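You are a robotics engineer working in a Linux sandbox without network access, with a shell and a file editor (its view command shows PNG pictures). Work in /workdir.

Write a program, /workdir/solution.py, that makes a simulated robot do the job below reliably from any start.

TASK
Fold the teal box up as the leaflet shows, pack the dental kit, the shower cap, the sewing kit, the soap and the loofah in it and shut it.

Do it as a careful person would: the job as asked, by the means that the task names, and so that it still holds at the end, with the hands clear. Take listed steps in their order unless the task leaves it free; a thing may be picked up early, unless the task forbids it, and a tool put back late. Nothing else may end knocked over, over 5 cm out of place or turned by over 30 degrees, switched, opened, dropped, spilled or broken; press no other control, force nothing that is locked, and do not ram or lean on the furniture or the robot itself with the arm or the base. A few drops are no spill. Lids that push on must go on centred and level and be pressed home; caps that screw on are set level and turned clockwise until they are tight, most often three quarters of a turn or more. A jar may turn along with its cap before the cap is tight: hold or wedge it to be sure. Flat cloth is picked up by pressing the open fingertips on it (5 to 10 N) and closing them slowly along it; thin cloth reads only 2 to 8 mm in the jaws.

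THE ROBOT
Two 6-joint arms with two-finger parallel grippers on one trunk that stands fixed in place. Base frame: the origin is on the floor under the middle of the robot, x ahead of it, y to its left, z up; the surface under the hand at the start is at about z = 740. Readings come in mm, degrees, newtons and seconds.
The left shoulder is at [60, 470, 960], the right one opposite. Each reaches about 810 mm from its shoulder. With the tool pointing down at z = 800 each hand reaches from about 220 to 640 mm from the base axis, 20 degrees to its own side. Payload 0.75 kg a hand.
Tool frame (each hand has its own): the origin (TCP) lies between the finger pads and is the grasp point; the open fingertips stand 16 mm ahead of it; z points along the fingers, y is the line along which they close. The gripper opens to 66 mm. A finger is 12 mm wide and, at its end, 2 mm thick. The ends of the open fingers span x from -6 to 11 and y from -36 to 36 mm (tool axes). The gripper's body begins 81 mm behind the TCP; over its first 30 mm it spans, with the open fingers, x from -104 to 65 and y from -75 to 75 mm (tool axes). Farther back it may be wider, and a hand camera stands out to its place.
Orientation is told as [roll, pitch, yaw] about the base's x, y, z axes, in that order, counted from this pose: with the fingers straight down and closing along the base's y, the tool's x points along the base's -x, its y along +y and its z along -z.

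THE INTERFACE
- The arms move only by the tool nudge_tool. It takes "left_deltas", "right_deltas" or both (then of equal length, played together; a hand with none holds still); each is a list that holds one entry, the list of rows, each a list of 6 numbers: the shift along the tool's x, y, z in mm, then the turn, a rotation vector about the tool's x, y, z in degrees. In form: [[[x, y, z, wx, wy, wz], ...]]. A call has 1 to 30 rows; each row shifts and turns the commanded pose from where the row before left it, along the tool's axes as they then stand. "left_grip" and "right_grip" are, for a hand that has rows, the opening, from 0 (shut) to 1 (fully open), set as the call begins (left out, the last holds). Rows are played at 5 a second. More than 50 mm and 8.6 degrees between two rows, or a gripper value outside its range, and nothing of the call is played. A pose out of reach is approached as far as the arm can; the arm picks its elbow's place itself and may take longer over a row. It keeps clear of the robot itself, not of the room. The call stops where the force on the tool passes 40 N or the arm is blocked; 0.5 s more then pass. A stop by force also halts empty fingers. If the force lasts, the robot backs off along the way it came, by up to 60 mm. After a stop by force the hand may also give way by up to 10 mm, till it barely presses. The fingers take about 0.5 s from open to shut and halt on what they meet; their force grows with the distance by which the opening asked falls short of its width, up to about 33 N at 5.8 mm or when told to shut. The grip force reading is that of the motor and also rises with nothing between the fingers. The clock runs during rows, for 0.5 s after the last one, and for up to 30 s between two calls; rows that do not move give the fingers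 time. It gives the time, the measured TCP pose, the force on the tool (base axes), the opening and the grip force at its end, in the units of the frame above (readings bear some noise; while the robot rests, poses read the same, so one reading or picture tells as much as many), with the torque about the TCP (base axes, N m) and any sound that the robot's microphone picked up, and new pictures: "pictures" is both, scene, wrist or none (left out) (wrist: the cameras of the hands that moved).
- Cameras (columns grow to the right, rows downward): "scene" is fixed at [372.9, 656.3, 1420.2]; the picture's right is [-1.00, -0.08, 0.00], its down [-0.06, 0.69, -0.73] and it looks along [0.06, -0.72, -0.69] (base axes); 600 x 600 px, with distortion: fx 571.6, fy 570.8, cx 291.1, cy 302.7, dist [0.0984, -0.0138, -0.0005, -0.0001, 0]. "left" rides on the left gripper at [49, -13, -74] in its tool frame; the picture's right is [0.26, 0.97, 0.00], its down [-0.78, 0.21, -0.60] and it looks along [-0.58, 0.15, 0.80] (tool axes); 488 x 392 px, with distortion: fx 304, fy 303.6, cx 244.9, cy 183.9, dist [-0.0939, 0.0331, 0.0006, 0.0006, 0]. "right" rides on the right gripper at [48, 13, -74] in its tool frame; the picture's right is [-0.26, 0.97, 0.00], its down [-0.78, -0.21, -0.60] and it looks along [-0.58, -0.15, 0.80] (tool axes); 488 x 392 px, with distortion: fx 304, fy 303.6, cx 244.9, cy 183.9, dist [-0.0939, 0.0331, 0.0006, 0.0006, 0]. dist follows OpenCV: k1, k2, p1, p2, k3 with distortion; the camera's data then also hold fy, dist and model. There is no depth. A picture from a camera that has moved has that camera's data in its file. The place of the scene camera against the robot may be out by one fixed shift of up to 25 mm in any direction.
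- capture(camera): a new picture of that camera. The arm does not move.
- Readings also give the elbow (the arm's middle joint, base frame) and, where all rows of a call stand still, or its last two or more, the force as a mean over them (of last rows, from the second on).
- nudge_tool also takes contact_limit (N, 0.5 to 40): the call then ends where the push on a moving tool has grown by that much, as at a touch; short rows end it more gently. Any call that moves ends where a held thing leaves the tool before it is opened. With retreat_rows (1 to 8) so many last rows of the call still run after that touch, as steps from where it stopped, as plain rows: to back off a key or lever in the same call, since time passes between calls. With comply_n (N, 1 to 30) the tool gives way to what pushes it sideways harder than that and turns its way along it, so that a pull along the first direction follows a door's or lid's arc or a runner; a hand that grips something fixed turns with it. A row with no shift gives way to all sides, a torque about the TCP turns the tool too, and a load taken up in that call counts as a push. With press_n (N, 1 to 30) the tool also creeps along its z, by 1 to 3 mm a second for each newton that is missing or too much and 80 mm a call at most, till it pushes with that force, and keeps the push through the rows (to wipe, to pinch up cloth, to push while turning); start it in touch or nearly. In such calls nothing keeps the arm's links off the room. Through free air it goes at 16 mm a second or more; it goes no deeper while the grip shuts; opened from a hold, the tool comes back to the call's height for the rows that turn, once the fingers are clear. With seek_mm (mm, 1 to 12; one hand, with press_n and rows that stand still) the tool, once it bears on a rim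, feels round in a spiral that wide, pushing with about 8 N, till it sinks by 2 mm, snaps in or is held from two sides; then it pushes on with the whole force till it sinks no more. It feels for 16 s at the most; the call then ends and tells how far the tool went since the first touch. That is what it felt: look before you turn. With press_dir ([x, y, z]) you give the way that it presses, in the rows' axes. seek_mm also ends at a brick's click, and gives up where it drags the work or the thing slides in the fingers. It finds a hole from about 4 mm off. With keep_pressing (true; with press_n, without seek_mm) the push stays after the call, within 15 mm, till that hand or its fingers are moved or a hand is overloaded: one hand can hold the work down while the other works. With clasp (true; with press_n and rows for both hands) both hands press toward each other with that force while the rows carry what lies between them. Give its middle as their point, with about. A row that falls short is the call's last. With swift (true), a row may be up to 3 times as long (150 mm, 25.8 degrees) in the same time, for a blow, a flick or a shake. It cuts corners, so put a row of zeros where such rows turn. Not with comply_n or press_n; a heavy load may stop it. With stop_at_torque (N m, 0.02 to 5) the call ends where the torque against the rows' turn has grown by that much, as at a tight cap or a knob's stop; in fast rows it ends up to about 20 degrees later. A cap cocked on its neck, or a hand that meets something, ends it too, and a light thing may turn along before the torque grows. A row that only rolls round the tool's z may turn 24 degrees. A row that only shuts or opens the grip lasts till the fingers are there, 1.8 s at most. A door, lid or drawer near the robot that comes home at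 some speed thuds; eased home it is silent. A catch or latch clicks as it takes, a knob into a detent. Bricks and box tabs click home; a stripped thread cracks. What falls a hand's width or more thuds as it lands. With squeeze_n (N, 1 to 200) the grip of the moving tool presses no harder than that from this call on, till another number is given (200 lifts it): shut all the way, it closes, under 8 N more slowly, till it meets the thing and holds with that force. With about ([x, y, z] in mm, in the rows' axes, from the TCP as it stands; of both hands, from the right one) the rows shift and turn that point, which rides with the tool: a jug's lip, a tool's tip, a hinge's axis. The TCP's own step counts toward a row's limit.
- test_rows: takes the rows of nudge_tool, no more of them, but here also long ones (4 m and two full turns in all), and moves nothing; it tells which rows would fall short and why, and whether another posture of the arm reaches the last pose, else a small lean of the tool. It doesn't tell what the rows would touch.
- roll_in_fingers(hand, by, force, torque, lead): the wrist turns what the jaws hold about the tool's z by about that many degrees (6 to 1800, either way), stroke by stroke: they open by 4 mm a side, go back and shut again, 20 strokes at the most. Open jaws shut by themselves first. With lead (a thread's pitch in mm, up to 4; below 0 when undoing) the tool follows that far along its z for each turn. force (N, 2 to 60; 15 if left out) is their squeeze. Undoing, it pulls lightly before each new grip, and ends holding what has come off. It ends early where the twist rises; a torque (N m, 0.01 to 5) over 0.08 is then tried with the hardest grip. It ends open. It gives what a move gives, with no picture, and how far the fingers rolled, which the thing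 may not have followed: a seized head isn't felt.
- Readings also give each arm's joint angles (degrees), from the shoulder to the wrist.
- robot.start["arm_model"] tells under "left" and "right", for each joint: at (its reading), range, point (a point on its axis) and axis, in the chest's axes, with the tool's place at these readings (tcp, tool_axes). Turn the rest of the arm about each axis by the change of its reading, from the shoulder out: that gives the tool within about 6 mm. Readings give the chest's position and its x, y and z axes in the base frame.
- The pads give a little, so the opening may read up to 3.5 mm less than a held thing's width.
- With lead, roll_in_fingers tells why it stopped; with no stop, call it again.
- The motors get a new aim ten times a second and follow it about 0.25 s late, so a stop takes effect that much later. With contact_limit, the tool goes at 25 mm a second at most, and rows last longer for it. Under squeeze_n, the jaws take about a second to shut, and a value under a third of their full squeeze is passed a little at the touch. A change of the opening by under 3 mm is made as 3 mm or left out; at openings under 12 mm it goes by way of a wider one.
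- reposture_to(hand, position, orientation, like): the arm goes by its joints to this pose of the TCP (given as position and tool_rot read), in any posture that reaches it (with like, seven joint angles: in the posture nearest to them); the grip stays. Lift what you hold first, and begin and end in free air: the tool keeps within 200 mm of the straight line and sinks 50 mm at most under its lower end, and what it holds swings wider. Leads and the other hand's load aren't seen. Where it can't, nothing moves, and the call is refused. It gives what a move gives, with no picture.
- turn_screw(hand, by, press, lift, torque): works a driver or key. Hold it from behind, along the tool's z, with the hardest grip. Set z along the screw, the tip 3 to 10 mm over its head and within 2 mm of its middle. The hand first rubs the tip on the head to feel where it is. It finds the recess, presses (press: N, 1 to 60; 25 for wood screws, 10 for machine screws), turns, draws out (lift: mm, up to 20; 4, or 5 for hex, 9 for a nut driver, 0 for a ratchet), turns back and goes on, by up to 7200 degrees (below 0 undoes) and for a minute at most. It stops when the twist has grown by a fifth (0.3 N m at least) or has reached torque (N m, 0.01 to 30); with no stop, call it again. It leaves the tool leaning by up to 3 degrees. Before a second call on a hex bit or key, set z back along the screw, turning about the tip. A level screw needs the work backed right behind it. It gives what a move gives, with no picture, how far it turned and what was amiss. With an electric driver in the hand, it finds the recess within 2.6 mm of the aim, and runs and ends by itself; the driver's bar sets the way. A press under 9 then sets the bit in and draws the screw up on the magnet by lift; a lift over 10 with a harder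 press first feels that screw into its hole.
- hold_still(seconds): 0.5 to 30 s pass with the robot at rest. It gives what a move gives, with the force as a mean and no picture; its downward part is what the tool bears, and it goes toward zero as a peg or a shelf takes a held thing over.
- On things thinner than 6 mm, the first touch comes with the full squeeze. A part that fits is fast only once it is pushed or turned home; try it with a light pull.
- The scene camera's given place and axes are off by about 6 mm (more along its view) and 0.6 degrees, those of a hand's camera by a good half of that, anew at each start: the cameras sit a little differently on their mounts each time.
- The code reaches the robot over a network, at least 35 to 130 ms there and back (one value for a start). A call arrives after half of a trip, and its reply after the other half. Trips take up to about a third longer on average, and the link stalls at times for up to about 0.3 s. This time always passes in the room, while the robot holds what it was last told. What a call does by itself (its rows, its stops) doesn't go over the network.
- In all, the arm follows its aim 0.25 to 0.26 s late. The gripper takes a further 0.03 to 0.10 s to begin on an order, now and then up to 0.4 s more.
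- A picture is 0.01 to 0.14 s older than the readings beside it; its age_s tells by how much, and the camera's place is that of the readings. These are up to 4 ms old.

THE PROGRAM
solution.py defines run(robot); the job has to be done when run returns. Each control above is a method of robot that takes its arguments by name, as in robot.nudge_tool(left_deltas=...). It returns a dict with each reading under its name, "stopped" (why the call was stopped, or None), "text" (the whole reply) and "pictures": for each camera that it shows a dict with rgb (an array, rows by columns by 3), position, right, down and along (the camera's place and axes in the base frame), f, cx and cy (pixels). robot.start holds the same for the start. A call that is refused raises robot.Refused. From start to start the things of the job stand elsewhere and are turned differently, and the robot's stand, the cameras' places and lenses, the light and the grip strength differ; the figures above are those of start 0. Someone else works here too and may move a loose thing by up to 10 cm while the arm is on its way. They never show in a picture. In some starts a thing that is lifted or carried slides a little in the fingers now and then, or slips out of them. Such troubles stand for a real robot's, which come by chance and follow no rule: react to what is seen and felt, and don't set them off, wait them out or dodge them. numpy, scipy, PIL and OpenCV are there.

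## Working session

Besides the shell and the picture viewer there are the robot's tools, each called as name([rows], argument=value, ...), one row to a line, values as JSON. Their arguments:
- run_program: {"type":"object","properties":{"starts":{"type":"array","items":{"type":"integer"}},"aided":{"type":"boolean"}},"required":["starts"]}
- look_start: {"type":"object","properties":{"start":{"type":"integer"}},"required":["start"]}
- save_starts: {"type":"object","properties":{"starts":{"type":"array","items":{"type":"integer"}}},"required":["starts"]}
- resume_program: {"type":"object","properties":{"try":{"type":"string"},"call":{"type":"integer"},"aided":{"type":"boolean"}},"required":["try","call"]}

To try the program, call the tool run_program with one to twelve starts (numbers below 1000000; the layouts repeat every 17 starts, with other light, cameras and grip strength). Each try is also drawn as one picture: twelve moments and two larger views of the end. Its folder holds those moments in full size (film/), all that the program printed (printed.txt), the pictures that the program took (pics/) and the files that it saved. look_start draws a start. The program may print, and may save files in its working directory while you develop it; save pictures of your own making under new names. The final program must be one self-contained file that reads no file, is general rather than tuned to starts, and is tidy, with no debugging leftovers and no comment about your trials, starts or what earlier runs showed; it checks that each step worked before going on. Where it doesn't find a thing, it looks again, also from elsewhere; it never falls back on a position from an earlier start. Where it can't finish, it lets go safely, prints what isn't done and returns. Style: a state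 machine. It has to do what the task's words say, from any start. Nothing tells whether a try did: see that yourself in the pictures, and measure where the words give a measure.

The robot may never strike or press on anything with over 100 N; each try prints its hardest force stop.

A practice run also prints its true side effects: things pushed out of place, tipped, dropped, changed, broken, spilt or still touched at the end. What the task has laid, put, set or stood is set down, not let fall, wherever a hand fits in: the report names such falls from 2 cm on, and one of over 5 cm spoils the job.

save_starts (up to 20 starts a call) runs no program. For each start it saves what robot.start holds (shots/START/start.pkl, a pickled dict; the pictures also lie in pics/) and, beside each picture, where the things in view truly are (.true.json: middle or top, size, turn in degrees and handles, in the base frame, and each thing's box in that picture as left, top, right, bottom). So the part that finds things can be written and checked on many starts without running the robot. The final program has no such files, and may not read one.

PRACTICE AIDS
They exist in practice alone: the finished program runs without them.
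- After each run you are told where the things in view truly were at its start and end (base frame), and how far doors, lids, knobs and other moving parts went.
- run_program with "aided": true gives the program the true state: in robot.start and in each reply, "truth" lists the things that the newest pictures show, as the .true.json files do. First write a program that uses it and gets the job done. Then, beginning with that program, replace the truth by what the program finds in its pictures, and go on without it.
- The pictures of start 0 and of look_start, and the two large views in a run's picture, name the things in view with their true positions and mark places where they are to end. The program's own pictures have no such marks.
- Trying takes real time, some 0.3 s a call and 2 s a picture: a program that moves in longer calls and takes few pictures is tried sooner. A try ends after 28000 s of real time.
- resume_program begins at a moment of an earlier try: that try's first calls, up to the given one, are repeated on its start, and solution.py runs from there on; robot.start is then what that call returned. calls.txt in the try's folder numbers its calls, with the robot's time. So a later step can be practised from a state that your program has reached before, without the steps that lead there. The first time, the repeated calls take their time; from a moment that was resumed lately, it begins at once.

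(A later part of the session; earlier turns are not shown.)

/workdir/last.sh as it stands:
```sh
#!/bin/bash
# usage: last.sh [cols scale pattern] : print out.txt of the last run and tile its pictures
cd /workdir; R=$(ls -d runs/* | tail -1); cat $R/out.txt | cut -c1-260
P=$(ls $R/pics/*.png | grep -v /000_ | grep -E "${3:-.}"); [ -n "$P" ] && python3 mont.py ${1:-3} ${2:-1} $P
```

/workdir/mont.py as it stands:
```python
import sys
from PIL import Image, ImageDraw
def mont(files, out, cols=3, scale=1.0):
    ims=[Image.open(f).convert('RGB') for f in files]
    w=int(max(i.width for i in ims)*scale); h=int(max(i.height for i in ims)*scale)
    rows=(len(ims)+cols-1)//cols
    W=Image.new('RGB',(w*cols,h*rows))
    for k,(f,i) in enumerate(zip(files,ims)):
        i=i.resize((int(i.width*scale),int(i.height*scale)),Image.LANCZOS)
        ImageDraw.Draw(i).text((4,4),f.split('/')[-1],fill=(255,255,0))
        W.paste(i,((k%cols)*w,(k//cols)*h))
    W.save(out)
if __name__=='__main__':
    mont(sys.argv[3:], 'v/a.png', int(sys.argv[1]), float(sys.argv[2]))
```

```bash
cd /workdir && ./last.sh 3 1 | grep -v arrive
```

```text
pinch l [100.6  41.2  24.1] [102.6  41.2  24.1] e [ 0.1  1.3 -0.9] F [ 1 -3  3] g 2.0 21.0 379,52,741/12/0 rs=89 rbe=-34 rfe=-34
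carried l [101.2  41.9  24.7] [103.2  41.9  24.7] e [ 0.7  1.9 -0.3] F [-10   9   2] g 2.0 21.2 401,62,742/7/0 rs=89 rbe=-34 rfe=-34
free l [87.  42.7 80.8] [117.   42.6  80.8] e [ 0.5  2.7 -4.2] F [ 1 -2 -4] g 30.0 0.1 401,62,742/7/0 rs=88 rbe=-34 rfe=-34
choose left (0, -1, -1) ((30, -30), 270, 35, 180) margin 14
hold r [ 31.5 -26.3   8.8] [ 31.5 -26.3   8.8] e [1.4 3.6 3. ] F [-1  1 26] g 0.0 16.1 401,62,741/7/0 rs=88 rfe=-34 rbe=-34
table l [56.3 -4.5  0.9] [ -8.4 -14.9   8.9] e [-1.3  1.6  0.6] F [ 2 -7 13] g 66.0 0.1 401,62,741/7/0 rs=88 rfe=-34
edge l [52.3 -4.8  0.9] [-12.6 -13.3   9.4] e [2.2 2.3 0.2] F [ 12 -11  14] g 66.0 0.4 400,61,741/7/0 rs=88 rfe=-34
roll l [52.4 -4.8  2.1] [-12.3 -14.6  10.6] e [2.2 2.4 0.9] F [7 4 4] g 66.0 0.1 400,61,741/7/0 ls=2 rs=88 rfe=-34
roll l [52.  -4.6  3.4] [-12.5 -16.3  11.5] e [1.8 2.  1.3] F [7 2 5] g 66.0 0.2 400,61,741/7/0 ls=4 rs=88 rfe=-34
walk l [53.7 -3.2  3.4] [-11.    7.2  11.4] e [4.  3.1 0. ] F [ 14 -12   7] g 66.0 0.0 399,61,741/7/0 ls=3 rs=88 rfe=-34
th55 l [28.6 -2.2 42. ] [-35.    4.2  58.4] e [-1.3  3.3  0.5] F [ 6  0 -3] g 66.0 0.1 399,61,741/7/0 ls=60 rs=88 rfe=-34
arc78 l [ 9.2 -2.9 39.3] [-56.2  -4.6  48.2] e [-0.3  3.4  0.5] F [ 7 -5  3] g 66.0 0.2 399,61,741/7/0 ls=81 rs=88 rfe=-34
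arc115 l [-15.4  -4.5  35.3] [-80.2  -7.7  47.3] e [-0.5  1.5 -1.7] F [ 8 -4  3] g 66.0 0.1 399,61,741/7/0 ls=122 rs=88 rfe=-34
arc145 l [-26.6  -4.9  26.4] [-88.9  -8.   47.8] e [4.  1.8 1.6] F [ 11 -14  20] g 66.0 0.1 399,61,741/7/0 ls=143 rs=88 rfe=-34 lbe=-16 lfe=-16
   >> stopped in row 2 (left hand): the force on the tool passed its limit at 44 N (the readings are from after the stop); the commanded pose is now the measured onels: cannot access 'runs/037_start7/pics/*.png': No such file or directory
```

```bash
cd /workdir && ls && wc -l *.py
```

```text
__pycache__
an1.py
an10.py
an2.py
an3.py
an4.py
an5.py
an6.py
an7.py
an8.py
an9.py
core.py
dev.py
dv.py
fit2.pkl
last.sh
layouts.pkl
leaflets.pkl
lib.py
mont.py
pics
plan.pkl
runs
shots
sk.py
sk2.py
solution.py
start0
top.py
v
world.py
   28 an1.py
   71 an10.py
   57 an2.py
   38 an3.py
   15 an4.py
   29 an5.py
   16 an6.py
   28 an7.py
   15 an8.py
   36 an9.py
  190 core.py
   82 dev.py
   24 dv.py
  158 lib.py
   14 mont.py
   91 sk.py
   82 sk2.py
   13 solution.py
   38 top.py
    5 world.py
 1030 total
```

```bash
cd /workdir && cat core.py dev.py
```

```text
import itertools
import numpy as np
import cv2
from scipy.optimize import least_squares
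from scipy.spatial.transform import Rotation

TABLE = 740.0
HANDS = ('left', 'right')
OTHER = {'left': 'right', 'right': 'left'}
SHOULDER = {'left': np.array([60., 470, 960]), 'right': np.array([60., -470, 960])}
UPPER_ARM, FOREARM, HAND, ELBOW_SET = 305.9, 300.0, 199.7, 11.3
TIP, OPEN = 16.0, 66.0
DECK_X, DECK_Z = 172.0, 836.0
DOWN = np.diag([-1., 1., -1.])


def sind(a): return np.sin(np.radians(a))
def cosd(a): return np.cos(np.radians(a))
def atand(y, x): return np.degrees(np.arctan2(y, x))
def wrap(a): return (a + 180) % 360 - 180
def norm(v): return np.linalg.norm(v, axis=-1)


def rot(axis, deg):
    """4x4 turn (or an array of them) about 'x', 'y' or 'z'."""
    i, j = {'x': (1, 2), 'y': (2, 0), 'z': (0, 1)}[axis]
    M = np.tile(np.eye(4), np.shape(deg) + (1, 1))
    M[..., i, i] = M[..., j, j] = cosd(deg)
    M[..., j, i] = sind(deg)
    M[..., i, j] = -sind(deg)
    return M


def shift(x=0., y=0., z=0.):
    x, y, z = np.broadcast_arrays(x, y, z)
    M = np.tile(np.eye(4), x.shape + (1, 1))
    M[..., 0, 3], M[..., 1, 3], M[..., 2, 3] = x, y, z
    return M


def rigid(p, R):
    M = shift(*p)
    M[:3, :3] = R
    return M


def twist(v):
    """Pose from a shift (mm) and a rotation vector (degrees)."""
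    return rigid(v[:3], Rotation.from_rotvec(v[3:6], degrees=True).as_matrix())


def untwist(M):
    return np.r_[M[:3, 3], Rotation.from_matrix(M[:3, :3]).as_rotvec(degrees=True)]


inv = np.linalg.inv


def apply(M, P):
    return np.asarray(P, float) @ np.swapaxes(M[..., :3, :3], -1, -2) + (M[..., None, :3, 3] if M.ndim > 2 else M[:3, 3])


def line(A, B, mm=25., deg=6., least=1):
    """Poses from A (left out) to B in equal steps."""
    d = untwist(inv(A) @ B)
    n = max(least, int(np.ceil(max(norm(d[:3]) / mm, norm(d[3:]) / deg) - 1e-9)))
    return [A @ twist(d * (i + 1) / n) for i in range(n)]


def ik(hand, M):
    """Joint angles for tool poses, and the distance from shoulder to wrist."""
    w = M[..., :3, 3] - HAND * M[..., :3, 2] - SHOULDER[hand]
    head, r, d = atand(w[..., 1], w[..., 0]), norm(w[..., :2]), norm(w)
    bend = np.arccos(np.clip((d * d - UPPER_ARM ** 2 - FOREARM ** 2) / (2 * UPPER_ARM * FOREARM), -1, 1))
    up = atand(r, w[..., 2]) - atand(FOREARM * np.sin(bend), UPPER_ARM + FOREARM * np.cos(bend))
    bend = np.degrees(bend)
    R = rot('y', -up - bend) @ rot('z', -head) @ M
    return np.stack([head, up - ELBOW_SET, bend + ELBOW_SET, atand(R[..., 1, 2], R[..., 0, 2]),
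                     np.degrees(np.arccos(np.clip(R[..., 2, 2], -1, 1))), atand(R[..., 2, 1], -R[..., 2, 0])], -1), d


def chain(hand, q):
    """Points on the joint axes, the axes, and the tool pose."""
    q = np.moveaxis(np.asarray(q, float), -1, 0)
    A = shift(*SHOULDER[hand]) @ rot('z', q[0])
    B = A @ rot('y', q[1] + ELBOW_SET) @ shift(z=UPPER_ARM)
    C = B @ rot('y', q[2] - ELBOW_SET) @ shift(z=FOREARM) @ rot('z', q[3])
    D = C @ rot('y', q[4])
    points = np.stack([F[..., :3, 3] for F in (A, A, B, C, C, C)], -2)
    axes = np.stack([F[..., :3, k] for F, k in ((A, 2), (A, 1), (A, 1), (C, 2), (C, 1), (D, 2))], -2)
    return points, axes, D @ rot('z', q[5]) @ shift(z=HAND)


def fk(hand, q):
    return chain(hand, q)[2]


HALF_HAND = np.array([[0, 35, 3, 11], [15, 55, -13, 0], [24, 56, -45, 5], [-25, 55, -39, 3], [27, 69, -77, 0], [-17, 69, -74, 5],
                      [-3, 73, -91, 8], [0, 28, -90, 8], [0, 42, -35, 12], [54, 21, -84, 6]], float)
HAND_BALLS = np.r_[HALF_HAND, HALF_HAND * [1, -1, 1, 1],
                   [[-96, 0, -115, 21], [-60, 0, -125, 14], [-25, 0, -141, 11], [0, 0, -125, 20], [2, 0, -166, 34], [1, 0, -206, 30]]]


def arm_balls(hand, M):
    """Centres and radii of balls that cover hand and arm."""
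    P = chain(hand, ik(hand, M)[0])[0]
    t = np.arange(1, 7)[:, None] / 6
    fore = P[..., 3:4, :] + t * (P[..., 2:3, :] - P[..., 3:4, :])
    upper = P[..., 2:3, :] + t[:4] * (P[..., :1, :] - P[..., 2:3, :])
    return np.concatenate([apply(M, HAND_BALLS[:, :3]), fore, upper], -2), np.r_[HAND_BALLS[:, 3], [33] * 5, 48, [38] * 4]


def reach_margin(hand, M):
    """Room (about mm) left to the ends of the arm's joints."""
    q, d = ik(hand, M)
    return np.minimum.reduce([596 - d, 3 * (66 - q[..., 1]), 3 * (121 - q[..., 4]), 3 * (q[..., 4] - 12),
                              3 * (150 - abs(q[..., 3])), 3 * (167 - abs(q[..., 5])), d - 170])


def deck_margin(C, r):
    dx, dz = C[..., 0] - DECK_X, C[..., 2] - DECK_Z
    return (np.hypot(np.maximum(dx, 0), np.maximum(dz, 0)) + np.minimum(np.maximum(dx, dz), 0) - r).min(-1)


def arms_margin(left, right):
    (A, a), (B, b) = left, right
    return (norm(A[..., :, None, :] - B[..., None, :, :]) - a[:, None] - b).min((-1, -2)) - 10


class Blocked(Exception):
    """A move was stopped or fell short."""


class Arm:
    """One arm: turns wanted true tool poses and pushes into commands for soft joints with friction."""
    FRICTION = np.array([.17, .71, .48, .2, .23, .19])
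    SAG = np.array([0, -.16, -.07, -.3, -.5, 0])
    STIFFNESS = np.radians([90, 255, 250, 45, 70, 20]) * 1000

    def __init__(self, name, reading):
        self.name = name
        self.offsets = np.zeros(6)
        self.read(reading)
        self.restart()
        self.command = rigid(self.reported[:3, 3] + [0, 0, 7], DOWN)

    def read(self, r):
        turn = Rotation.from_euler('xyz', r[self.name + '_tool_rot'], degrees=True).as_matrix()
        self.reported = rigid(r[self.name + '_position'], turn @ DOWN)
        self.q = ik(self.name, self.reported)[0]
        self.width = r[self.name + '_gripper_width']
        self.force = np.array(r[self.name + '_wrist_force'])

    def restart(self):
        """After a stop the robot goes on from where it is."""
        self.command = self.reported
        self.aim = self.pose()
        self.bias = np.zeros(3)
        self.way = np.zeros(6)
        self.load = np.array([0, 0, 0, 0, 0, TIP])
        self.last = self.q.copy()

    def pose(self):
        return fk(self.name, self.q + self.offsets)

    def error(self):
        return self.pose()[:3, 3] - self.aim[:3, 3]

    def setpoint(self, M, load):
        """The command that brings the tool to M while it pushes with load (force, point in the tool frame)."""
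        q = ik(self.name, shift(*self.bias) @ M)[0]
        P, A, _ = chain(self.name, q)
        weight = sum(m * np.cross(c - P, [0, 0, -9.81e-3]) * (np.arange(6) < n)[:, None] for c, m, n in
                     (((P[0] + P[2]) / 2, .8, 2), ((P[2] + P[3]) / 2, .7, 3), (P[3] + 80 * M[:3, 2] - 6 * M[:3, 0], .8, 6)))
        give = np.cross(A, apply(M, load[3:]) - P) @ load[:3] / self.STIFFNESS
        q = q - self.offsets
        step = wrap(q - self.last)
        moved = abs(step) > .06
        self.way = np.where(moved, np.sign(step), self.way)
        self.last = np.where(moved, q, self.last)
        return fk(self.name, q + give + self.SAG * (weight * A).sum(1) + self.FRICTION * self.way)

    def commands(self, path, load=None):
        begin = self.load
        self.load = begin if load is None else np.array(load, float)
        out = [self.command]
        for i, M in enumerate(path):
            out += line(out[-1], self.setpoint(M, begin + (self.load - begin) * (i + 1) / len(path)), 49, 8.5)
        self.aim = path[-1]
        return out[1:]
import sys, pickle, time
from core import *
np.set_printoptions(precision=1, suppress=True, linewidth=220)
OFFS = {0: {'left': [-.67, .24, -.15, 1.76, -.87, -1.34], 'right': [-1.06, -.11, .23, .91, 1.5, -1.01]},
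        7: {'left': [.76, .1, -.13, .6, 2.52, 3.44], 'right': [-.82, -.19, .28, 1.03, .94, -.54]}}
PARK = {'left': shift(330, 470, 950) @ rigid([0, 0, 0], DOWN), 'right': shift(330, -470, 950) @ rigid([0, 0, 0], DOWN)}
def quiet(): sys.stdout = open('out.txt', 'w', buffering=1)
def margins(h, M, other=None):
    M = np.array(M); B = arm_balls(h, M)
    out = [reach_margin(h, M).min(), deck_margin(*B).min(), (B[0][..., 20:, 2] - B[1][20:] - TABLE).min()]
    if other is not None: out.append(arms_margin(B, arm_balls(OTHER[h], other)).min())
    return np.round(out).astype(int)
class Dev:
    def __init__(s, robot, start=7, state=None):
        s.robot = robot; s.truth = {}; s.pics = {}
        s.arm = {h: Arm(h, robot.start) for h in HANDS} if state is None else state[0]
        if state is None:
            for h in HANDS: s.arm[h].offsets = np.array(OFFS[start][h]); s.arm[h].aim = s.arm[h].pose()
        else: s.truth = state[1]
        s.calls = 0 if state is None else state[2]
        s.take(robot.start); s.calls -= 1
    def save(s, name):
        pickle.dump((s.arm, s.truth, s.calls), open(name + '.pkl', 'wb')); print('saved', name, 'call', s.calls)
    def take(s, r):
        s.calls += 1
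        if 'left_position' in r:
            s.r = r
            for a in s.arm.values(): a.read(r)
        odd = [l for l in r['text'].split('\n') if not l.startswith(('left_', 'right_', 'time', 'chest', 'pictures', 'truth', 'stops so far')) and 'joints allow' not in l and l != 'taken']
        if odd: print('   >>', ' | '.join(odd)[:200])
        s.pics.update(r.get('pictures') or {})
        s.now = {t['name'].replace('teal box ', ''): t for t in r.get('truth') or []}
        s.truth.update(s.now)
        return r
    def look(s, cam): return s.take(s.robot.capture(camera=cam))
    def box(s):
        b = s.truth['teal box']; return shift(*b['centre'][:2], TABLE) @ rot('z', b['yaw'])
    def move(s, paths, loads={}, grips={}, **kw):
        for h, p in paths.items():
            m = margins(h, p, s.arm[OTHER[h]].aim if len(paths) == 1 else paths[OTHER[h]][-1])
            if m.min() < -3: print('   margins', h, m)
            if m[0] < -10: raise Blocked('reach')
        cmds = {h: s.arm[h].commands(p, loads.get(h)) for h, p in paths.items()}
        n = max(map(len, cmds.values()))
        for i in range(0, n, 30):
            args = dict(kw)
            if i + 30 < n: args.pop('pictures', None)
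            for h, c in cmds.items():
                c = [s.arm[h].command] + (c + c[-1:] * (n - len(c)))[i:i + 30]
                args[h + '_deltas'] = [[untwist(inv(A) @ B).tolist() for A, B in zip(c, c[1:])]]; s.arm[h].command = c[-1]
                if h in grips: args[h + '_grip'] = grips[h] / OPEN
            r = s.take(s.robot.nudge_tool(**args))
            if r['stopped'] or 'out of reach' in r['text']:
                for h in paths: s.arm[h].restart()
                raise Blocked(r['stopped'])
        return r
    def to(s, h, *goals, mm=25., deg=6., least=1, load=None, grip=None, **kw):
        path = [s.arm[h].aim]
        for G in goals: path += line(path[-1], G, mm, deg, least)
        return s.move({h: path[1:]}, {h: load}, {} if grip is None else {h: grip}, **kw)
    def stay(s, h, rows, **kw): return s.to(h, s.arm[h].aim, least=rows, **kw)
    def travel(s, h, M, rise=90, **kw):
        a = s.arm[h]; A = a.aim; top = max(A[2, 3], M[2, 3], TABLE + TIP + rise)
        A1 = shift(z=top - A[2, 3]) @ A; B1 = shift(z=top - M[2, 3]) @ M
        q0, q1 = ik(h, A1)[0], ik(h, B1)[0]
        mid = [fk(h, q0 + (q1 - q0) * t) for t in np.linspace(0, 1, 13)[1:]]
        mid = [shift(z=max(0, top - m[2, 3])) @ m for m in mid]
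        path = [A]
        for G in [A1] + mid + [M]: path += line(path[-1], G, 40, 8)
        s.move({h: path[1:]}, **kw); print('   arrive', h[0], a.error(), a.bias); s.learn(h)
    def learn(s, h):
        a = s.arm[h]; a.bias -= a.error()
    def show(s, tag, h, F=np.eye(4)):
        r = s.r; a = s.arm[h]; b = s.now.get('teal box')
        tips = apply(inv(F) @ a.pose(), [[0, -a.width / 2, 16], [0, a.width / 2, 16]])
        print(tag, h[0], *tips, 'e', a.error() @ F[:3, :3], 'F', np.round(a.force @ F[:3, :3]).astype(int), 'g', a.width, r[h + '_gripper_force'],
              b and '%d,%d,%d/%d/%d' % (*b['centre'], b['yaw'], b['tilt']), ' '.join('%s=%.0f' % (''.join(w[0] for w in k.split()), t['now']) for k, t in s.now.items() if abs(t.get('now', 0)) > .5))
def pad(F, u, v, w, lean=0, roll=0, yaw=0, point=(0, 33, 16), flip=1):
    """Tool pose with the pad point (along v, along u, toward the tip) at u, v, w of frame F."""
    base = rigid([0, 0, 0], np.array([[0, 1, 0], [1, 0, 0], [0, 0, -1.]]))
    return F @ shift(u, v, w) @ rot('z', yaw) @ rot('x', roll) @ rot('y', lean) @ base @ shift(*-np.array(point, float)) @ rot('z', 0 if flip > 0 else 180)
def push(F, f, point=(0, 33, 16), flip=1): return [*(F[:3, :3] @ f), point[0] * flip, point[1] * flip, point[2]]
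```

```bash
cd /workdir && cat sk.py sk2.py solution.py last.sh world.py
```

```text
from dev import *
MID = (0, 0, 16)
def hold_pose(B, x, y, yaw, roll, z=3, flip=1):
    return pad(B, x, y, z, roll=roll, yaw=yaw, point=(-6 * np.sign(roll), 0, 16), flip=flip)
def hold(b, g, H, V=24, rise=90):
    b.travel(g, shift(z=15) @ H, rise=rise, grips={g: 66})
    b.move({g: line(b.arm[g].aim, H, 5)}); b.stay(g, 3, load=[0, 0, -V, *MID]); b.show('hold', g, b.box())
def unhold(b, g, up=80):
    b.stay(g, 2, load=[0, 0, 0, *MID]); H = b.arm[g].aim
    b.to(g, shift(z=8) @ H, shift(z=up) @ H, mm=20)
def work(b, h, goals, f, point=MID, mm=25., deg=6., least=1, counter=.8, **kw):
    """Move h through goals pushing with f (base axes); the holder pushes back."""
    g = OTHER[h]; G = b.arm[g]; path = [b.arm[h].aim]
    for M in goals: path += line(path[-1], M, mm, deg, least)
    paths = {h: path[1:]}; loads = {h: [*f, *point]}
    if G.load[2] < 0: paths[g] = [G.aim] * len(paths[h]); loads[g] = [-counter * f[0], -counter * f[1], G.load[2], *MID]
    return b.move(paths, loads, **kw)
def get_under(b, h, F, L, s, flip, lean=7, N=10, roll=16):
    """s: the side (along v) that the hand ends up leaning to"""
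    A = b.arm[h]; c = (-6 * s, 33, 16); R = F[:3, :3]; fl = np.array([flip, flip, 1]); u = L - .25 * N
    def P(u, w, roll, yaw, c, v=0): return pad(F, u, v, w, lean, roll * s, yaw * s, c, flip)
    def height(): return apply(inv(F) @ A.pose(), c * fl)[2]
    b.travel(h, P(L + 6, 12, 3, -10, c), grips={h: 66})
    b.to(h, P(L + 5, 0, 3, -10, c), mm=4); b.stay(h, 2, load=push(F, [0, 0, -7], c, flip))
    z0 = height(); b.show('table', h, F)
    work(b, h, [P(u, z0, 3, -10, c)], R @ [-N, 0, -7], c * fl, mm=2); b.show('edge', h, F)
    bias = A.bias.copy()
    for r in (roll / 2, roll):
        w = z0 + 12 * sind(r)
        work(b, h, [P(u, w, -r, -10, c)], R @ [-N, 0, -3], c * fl, deg=4); b.show('roll', h, F)
        A.bias[2] -= max(0, height() - w - .5)
    c2 = (6 * s, 33, 16 - 12 * sind(roll))
    work(b, h, [P(u, w, -roll, 0, c), P(u, w + 1, -roll, 10, c2, 12.5 * s)], R @ [-N, 0, 0], c2 * fl, deg=4); b.show('walk', h, F)
    A.bias = bias
    return z0, c2
def side(b, h, F, s, flip, L=51.5, roll=16):
    z0, c = get_under(b, h, F, L, s, flip); R = F[:3, :3]; fl = np.array([flip, flip, 1])
    work(b, h, [pad(F, (L - 2) * cosd(t) + 1.5 * sind(t), 12.5 * s, z0 + L * sind(t), min(15, t), -roll * s, 10 * s, c, flip) for t in (12, 18, 25, 35, 45, 55)], R @ [-8, 0, 0], c * fl, mm=4, deg=4); b.show('th55', h, F)
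    c = (0, 33, 16); r = 38
    def arc(t): return pad(F, r * cosd(t) + 1.5 * sind(t), 6 * s, 1.5 + r * sind(t) - 1.5 * cosd(t), 8, -roll * s, 0, c, flip)
    work(b, h, [arc(78)], R @ [-5, 0, -1], c * fl, mm=6, deg=4); b.show('th75', h, F)
    work(b, h, map(arc, (90, 105, 122)), R @ [-8, 0, -4], c * fl, mm=6); b.show('th120', h, F)
    b.stay(h, 20); b.show('held', h, F)
    work(b, h, [arc(100), arc(80), pad(F, 32, 6 * s, 40, 8, -roll * s, 0, c, flip)], [0, 0, 0], mm=10)
    b.to(h, pad(F, 40, 6 * s, 90, 8, -roll * s, 0, c, flip)); b.show('free', h, F)
def ear_path(B, sx, sy, flip, roll, chi=20, lean=8):
    F = B @ rot('z', 90 - 90 * sx)
    return [pad(F, x, y * sy * sx, 14, lean, roll, chi * sx * sy, flip=flip) for x, y in ((135, 122), (105, 122), (85, 120), (71, 109), (67, 94), (68, 74))]
def ear(b, h, B, sx, sy, flip, roll):
    path = ear_path(B, sx, sy, flip, roll); RB = B[:3, :3]; c = (0, 33 * flip, 16)
    b.travel(h, path[0], grips={h: 66})
    work(b, h, path[1:3], RB @ [-2 * sx, -1 * sy, 0], c, mm=10); b.show('ear1', h, B)
    work(b, h, path[3:5], RB @ [0, -3 * sy, 0], c, mm=8); b.show('ear2', h, B)
    work(b, h, path[5:], RB @ [0, -2 * sy, 0], c, mm=8); b.show('ear3', h, B)
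    b.stay(h, 10); b.show('held', h, B)
    work(b, h, [shift(*RB @ [-4 * sx, 0, 0]) @ path[-2], path[-3], path[-4]], [0, 0, 0], mm=15)
    b.to(h, shift(z=75) @ b.arm[h].aim); b.show('free', h, B)
def choose(h, make, options, H=None, cost=lambda *o: 0):
    best = max(((min(25, margins(h, make(*o), H).min()) - cost(*o), o) for o in options), key=lambda t: t[0])
    print('   choose', best[1], margins(h, make(*best[1]), H)); return best[1]
def do_ear(b, h, sx, sy):
    B = b.box()
    o = choose(h, lambda f, r: ear_path(B, sx, sy, f, r), itertools.product((1, -1), (0, -10, 10, -20, 20)), b.arm[OTHER[h]].aim, lambda f, r: abs(r) / 8)
    ear(b, h, B, sx, sy, *o)
def front_up(b, h, F, s, flip, L=107.7, roll=16):
    z0, c = get_under(b, h, F, L, s, flip, N=7); R = F[:3, :3]; fl = np.array([flip, flip, 1])
    for ts in ((8, 14, 20), (28, 36)):
        work(b, h, [pad(F, (L - 2 - t / 6) * cosd(t), 12.5 * s, z0 + L * sind(t), min(20, 1.5 * t), -roll * s, 10 * s, c, flip) for t in ts], R @ [-4, 0, 0], c * fl, mm=6, deg=4); b.show('th', h, F)
    c = (0, 33, 16)
    def at(u, w): return pad(F, u, 6 * s, w, 15, -roll * s, 0, c, flip)
    work(b, h, [at(50, 55)], R @ [-3, 0, 0], c * fl, mm=8); b.show('mid', h, F)
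    work(b, h, [at(20, 44), at(0, 42)], R @ [-8, 0, 0], c * fl, mm=8); b.show('up', h, F)
    b.stay(h, 15); b.show('held', h, F)
    work(b, h, [at(25, 44), at(55, 50)], [0, 0, 0], mm=15); b.show('back', h, F)
    b.to(h, at(85, 90), at(90, 135)); b.show('free', h, F)
def toward(h, p, tilt, yaw):
    d = SHOULDER[h] - p; az = atand(d[1], d[0])
    return (rot('z', az) @ rot('y', tilt) @ rot('z', yaw - az))[:3, :3] @ DOWN
def roll_over(b, h, F, roll, flip):
    R = F[:3, :3]; c = (0, -34, 16); fl = np.array([flip, flip, 1])
    def at(u, w, lean=0): return pad(F, u, 0, w, lean, roll, 0, c, flip)
    b.travel(h, at(75, 75), rise=115, grips={h: 66})
    for pts, f in (([(40, 72), (10, 80)], [-2, 0, 0]), ([(-12, 82), (-28, 74)], [-4, 0, -2]), ([(-38, 58)], [-2, 0, -5]), ([(-39, 44)], [0, 0, -6]), ([(-33, 30)], [3, 0, -5])):
        work(b, h, [at(*p) for p in pts], R @ f, c * fl, mm=8); b.show('over', h, F)
    b.save('over'); b.look('scene'); b.look(OTHER[h])
    for g, w in ((45, 24), (28, 20), (14, 18), (0, 18)):
        work(b, h, [pad(F, -3.4, 0, w, 0, roll, 0, MID, flip)], [0, 0, 0], least=4, grips={h: g}); b.show('pinch', h, F)
    b.look(OTHER[h]); b.save('pinched')
    b.stay(h, 4, load=[0, 0, -12, *MID]); b.show('down', h, F)
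    b.stay(h, 4, load=[0, 0, 0, *MID], grip=50); b.show('open', h, F)
    b.to(h, shift(z=80) @ b.arm[h].aim); b.show('free', h, F)
from dev import *
MID = (0, 0, 16)
R_ = HAND_BALLS[:, 3]
def grid(xs, ys): return [(x, y) for x in xs for y in ys]
BASE = grid((-60, -30, 0, 30, 60), (-60, -30, 0, 30, 60))
def one(h, M): return np.minimum(reach_margin(h, M) + 10, deck_margin(apply(M, HAND_BALLS[:, :3]), R_))
def choose(B, variants, pts, walls=None, hands=HANDS):
    """variants: (params, keys, cost, push line or None)"""
    K = np.array([v[1] for v in variants])
    H = [(p, az, t, y) for p in pts for az, t in [(0, 0)] + [(a, t) for a in range(0, 360, 45) for t in (20, 35)] for y in ((0, 90, 180, 270) if t < 30 else (0, 180))]
    HM = np.array([shift(*p, 3 + 5 * sind(t)) @ rot('z', az) @ rot('y', t) @ rot('z', y) @ rigid([0, 0, 16], DOWN) for p, az, t, y in H])
    hb = apply(HM, HAND_BALLS[:, :3])
    pair = np.array([np.min([arms_margin((apply(k, HAND_BALLS[:, :3]), R_), (hb, R_)) for k in v], 0) for v in K])
    if walls is not None:
        gap = np.min([np.maximum((abs(hb[..., :2] - c) - s).max(-1), hb[..., 2] - 56) - R_ for c, s in walls], 0)
        gap[:, [0, 1, 8, 10, 11, 18]] += 25
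        pair = np.minimum(pair, gap.min(1) + 10)
    cost = np.array([v[2] for v in variants])[:, None] + np.array([h[2] / 7 for h in H])
    P = np.array([h[0] for h in H])
    for i, v in enumerate(variants):
        if v[3] is not None: d = P - v[3][0][:2]; cost[i] += abs(d[:, 0] * v[3][1][1] - d[:, 1] * v[3][1][0]) / 8
    best = []
    for h in hands:
        m = np.minimum(np.minimum(one(h, B @ K).min(-1)[:, None], one(OTHER[h], B @ HM)), pair); sc = np.minimum(m, 25) - cost
        for k in np.argsort(-sc.ravel())[:40]:
            i, j = divmod(k, len(H)); a = arms_margin(arm_balls(h, B @ K[i]), arm_balls(OTHER[h], B @ HM[j])).min()
            best.append((min(a, m[i, j], 25) - cost[i, j], min(a, m[i, j]), h, i, j))
    sc, m, h, i, j = max(best); print('choose', h, variants[i][0], H[j], 'margin %.0f' % m)
    return h, variants[i][0], B @ HM[j]
def clear(b, h):
    a = b.arm[h]; s = 1 if h == 'left' else -1
    b.travel(h, shift(330, s * 300, 930) @ rot('z', -s * 30) @ rigid([0, 0, 0], DOWN))
def hold(b, g, H, V=24):
    b.travel(g, shift(z=12) @ H, grips={g: 0})
    b.move({g: line(b.arm[g].aim, H, 5)}); b.stay(g, 3, load=[0, 0, -V, *MID]); b.show('hold', g, b.box())
def unhold(b, g, up=90):
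    b.stay(g, 2, load=[0, 0, 0, *MID]); H = b.arm[g].aim
    b.to(g, shift(z=8) @ H, shift(z=up) @ H, mm=25)
def work(b, h, goals, f, point=MID, mm=25., deg=6., least=1, counter=.8, **kw):
    g = OTHER[h]; G = b.arm[g]; path = [b.arm[h].aim]
    for M in goals: path += line(path[-1], M, mm, deg, least)
    paths = {h: path[1:]}; loads = {h: [*f, *point]}
    if G.load[2] < 0: paths[g] = [G.aim] * len(paths[h]); loads[g] = [-counter * f[0], -counter * f[1], G.load[2], *MID]
    return b.move(paths, loads, **kw)
from sk import get_under, front_up, roll_over
def edge_keys(F, L, v, s, f): return [pad(F, L + 6, v, 0, 7, 3 * s, -10 * s, (-6 * s, 33, 16), f), pad(F, L - 2, v + 12 * s, 3, 7, -16 * s, 10 * s, (6 * s, 33, 16), f)]
def arc(F, r, t, s, f): return pad(F, r * cosd(t) + 1.5 * sind(t), 6 * s, 1.5 + r * sind(t) - 1.5 * cosd(t), np.interp(t, (105, 165), (8, 25)), -np.interp(t, (105, 165), (16, 10)) * s, 0, (0, 33, 16), f)
def side_variants(F, L, vs):
    return [((v, s, f), edge_keys(F, L, v, s, f) + [arc(F @ shift(y=v), L - 13, t, s, f) for t in (90, 135, 176)], abs(v) / 30, (apply(F, [L, v, 0]), F[:3, 0])) for v in vs for s in (1, -1) for f in (1, -1)]
def side(b, h, F, s, flip, L=51.5, roll=16):
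    z0, c = get_under(b, h, F, L, s, flip); R = F[:3, :3]; fl = np.array([flip, flip, 1])
    work(b, h, [pad(F, (L - 2) * cosd(t) + 1.5 * sind(t), 12.5 * s, z0 + L * sind(t), min(15, t), -roll * s, 10 * s, c, flip) for t in (12, 18, 25, 35, 45, 55)], R @ [-8, 0, 0], c * fl, mm=4, deg=4); b.show('th55', h, F)
    c = (0, 33, 16); r = L - 13
    for ts, f in (((78,), (-5, 0, -1)), ((95, 115), (-7, 0, -3)), ((130, 145), (-4, 0, -6)), ((155, 165), (-1, 0, -16))):
        work(b, h, [arc(F, r, t, s, flip) for t in ts], R @ f, c * fl, mm=6, deg=4); b.show('arc%d' % ts[-1], h, F)
    b.stay(h, 10); b.show('held', h, F); b.stay(h, 10); b.show('held', h, F)
    work(b, h, [arc(F, r, t, s, flip) for t in (150, 125, 100, 80)], [0, 0, 0], mm=10)
    b.to(h, shift(z=55) @ b.arm[h].aim); b.show('free', h, F)
def do_side(b, F, L, vs, pts, walls=None, hands=HANDS):
    h, (v, s, f), H = choose(b.box(), side_variants(F, L, vs), pts, walls, hands)
    clear(b, h); hold(b, OTHER[h], H); side(b, h, b.box() @ F @ shift(y=v), s, f, L); unhold(b, OTHER[h]); clear(b, h)
def ear_pose(sx, sy, t, f, w=28):
    return shift(101.5 * sx, 83 * sy) @ rot('z', t * sx * sy) @ pad(np.eye(4), 0, 38 * sy, w, point=MID, flip=f)
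WALLS = [((101.5, 0), (2, 143)), ((-101.5, 0), (2, 143))]
def do_ear(b, sx, sy, top=155):
    var = [((f,), [ear_pose(sx, sy, t, f) for t in np.linspace(-15, top, 7)], 0, (np.array([101.5 * sx, 83 * sy]), (0, 0))) for f in (1, -1)]
    h, (f,), H = choose(b.box(), var, grid((-50, 0, 50), (-170, -110, -50, 0, 50, 110, 170)), WALLS)
    clear(b, h); hold(b, OTHER[h], H, 15); B = b.box()
    b.travel(h, B @ ear_pose(sx, sy, -15, f, 65), grips={h: 60}); b.to(h, B @ ear_pose(sx, sy, -15, f), mm=12); b.show('at', h, B)
    b.stay(h, 3, grip=0); b.show('pinch', h, B)
    for ts in ((-15, 45), (45, 100), (100, top)):
        b.move({h: [B @ ear_pose(sx, sy, t, f) for t in np.linspace(*ts, 8)[1:]]}); b.show('twist%d' % ts[1], h, B)
    b.stay(h, 10); b.show('held', h, B)
    b.move({h: [B @ ear_pose(sx, sy, t, f) for t in np.linspace(top, 88, 10)[1:]]}); b.show('back', h, B)
    b.stay(h, 2, grip=30); b.to(h, B @ ear_pose(sx, sy, 88, f, 90)); b.show('free', h, B)
    unhold(b, OTHER[h]); clear(b, h)
def flat(x, y, a): return shift(x, y, TABLE) @ rot('z', a)
def carry(b, h, G, goal):
    B = b.box()
    b.travel(h, B @ shift(z=40) @ G, grips={h: 40}); b.to(h, B @ G, mm=12); b.stay(h, 3, grip=0); b.show('pinch', h, B)
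    b.to(h, goal @ G, mm=15, deg=3); b.show('carried', h, goal)
    b.stay(h, 2, grip=30); b.to(h, goal @ shift(z=60) @ G); b.show('free', h, goal)
import sys; sys.path.insert(0, '/workdir')
from sk2 import *
def run(robot):
    quiet()
    b = Dev(robot, state=pickle.load(open('/workdir/runs/036_start7/side1.pkl', 'rb')))
    G = pad(np.eye(4), 101.5, 40, 25, point=MID)
    carry(b, 'left', G, flat(400, 60, 8))
    sx = -1
    do_side(b, rot('z', 90 - 90 * sx) @ shift(101.5), 51.5, (-45, 0, 45), [p for p in BASE if p[0] * sx >= -30], WALLS[:1]); b.save('side%d' % sx)
    carry(b, 'left', G, flat(350, 40, 0)); b.save('carried')
    for sx, sy in ((1, -1), (-1, -1), (1, 1), (-1, 1)):
        do_ear(b, sx, sy); b.save('ear%d%d' % (sx, sy))
    b.look('scene')
#!/bin/bash
# usage: last.sh [cols scale pattern] : print out.txt of the last run and tile its pictures
cd /workdir; R=$(ls -d runs/* | tail -1); cat $R/out.txt | cut -c1-260
P=$(ls $R/pics/*.png | grep -v /000_ | grep -E "${3:-.}"); [ -n "$P" ] && python3 mont.py ${1:-3} ${2:-1} $P
import pickle
LEAF = pickle.load(open('/workdir/leaflets.pkl', 'rb'))
BOARD = {0: (359,-322,85), 1: (309,-355,158), 2: (530,-71,-25), 3: (545,-130,-136), 4: (501,-302,-2), 5: (542,-89,-137), 6: (501,-42,142), 7: (425,-362,101), 8: (530,-60,-54), 9: (540,5,-68), 10: (580,-50,31), 11: (560,-110,-139), 12: (580,55,133), 13: (595,-5,-32), 14: (545,-10,-19), 15: (475,-355,-118), 16: (551,-56,-68)}
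BOX = {0: (330,3,-4), 1: (349,67,-27), 4: (421,94,26), 7: (379,50,11), 15: (381,82,17), 2: (274,194,43), 3: (317,129,52), 5: (270,149,43), 6: (290,231,44), 8: (287,174,38), 9: (312,274,55), 10: (301,294,48), 11: (308,230,29), 12: (296,210,80), 13: (307,138,56), 14: (302,229,54), 16: (304,206,80)}
EDGE = {s: (0, 190) if s in (0, 1, 4, 7, 15) else (45, 310 / 2 ** .5) for s in range(17)}
```

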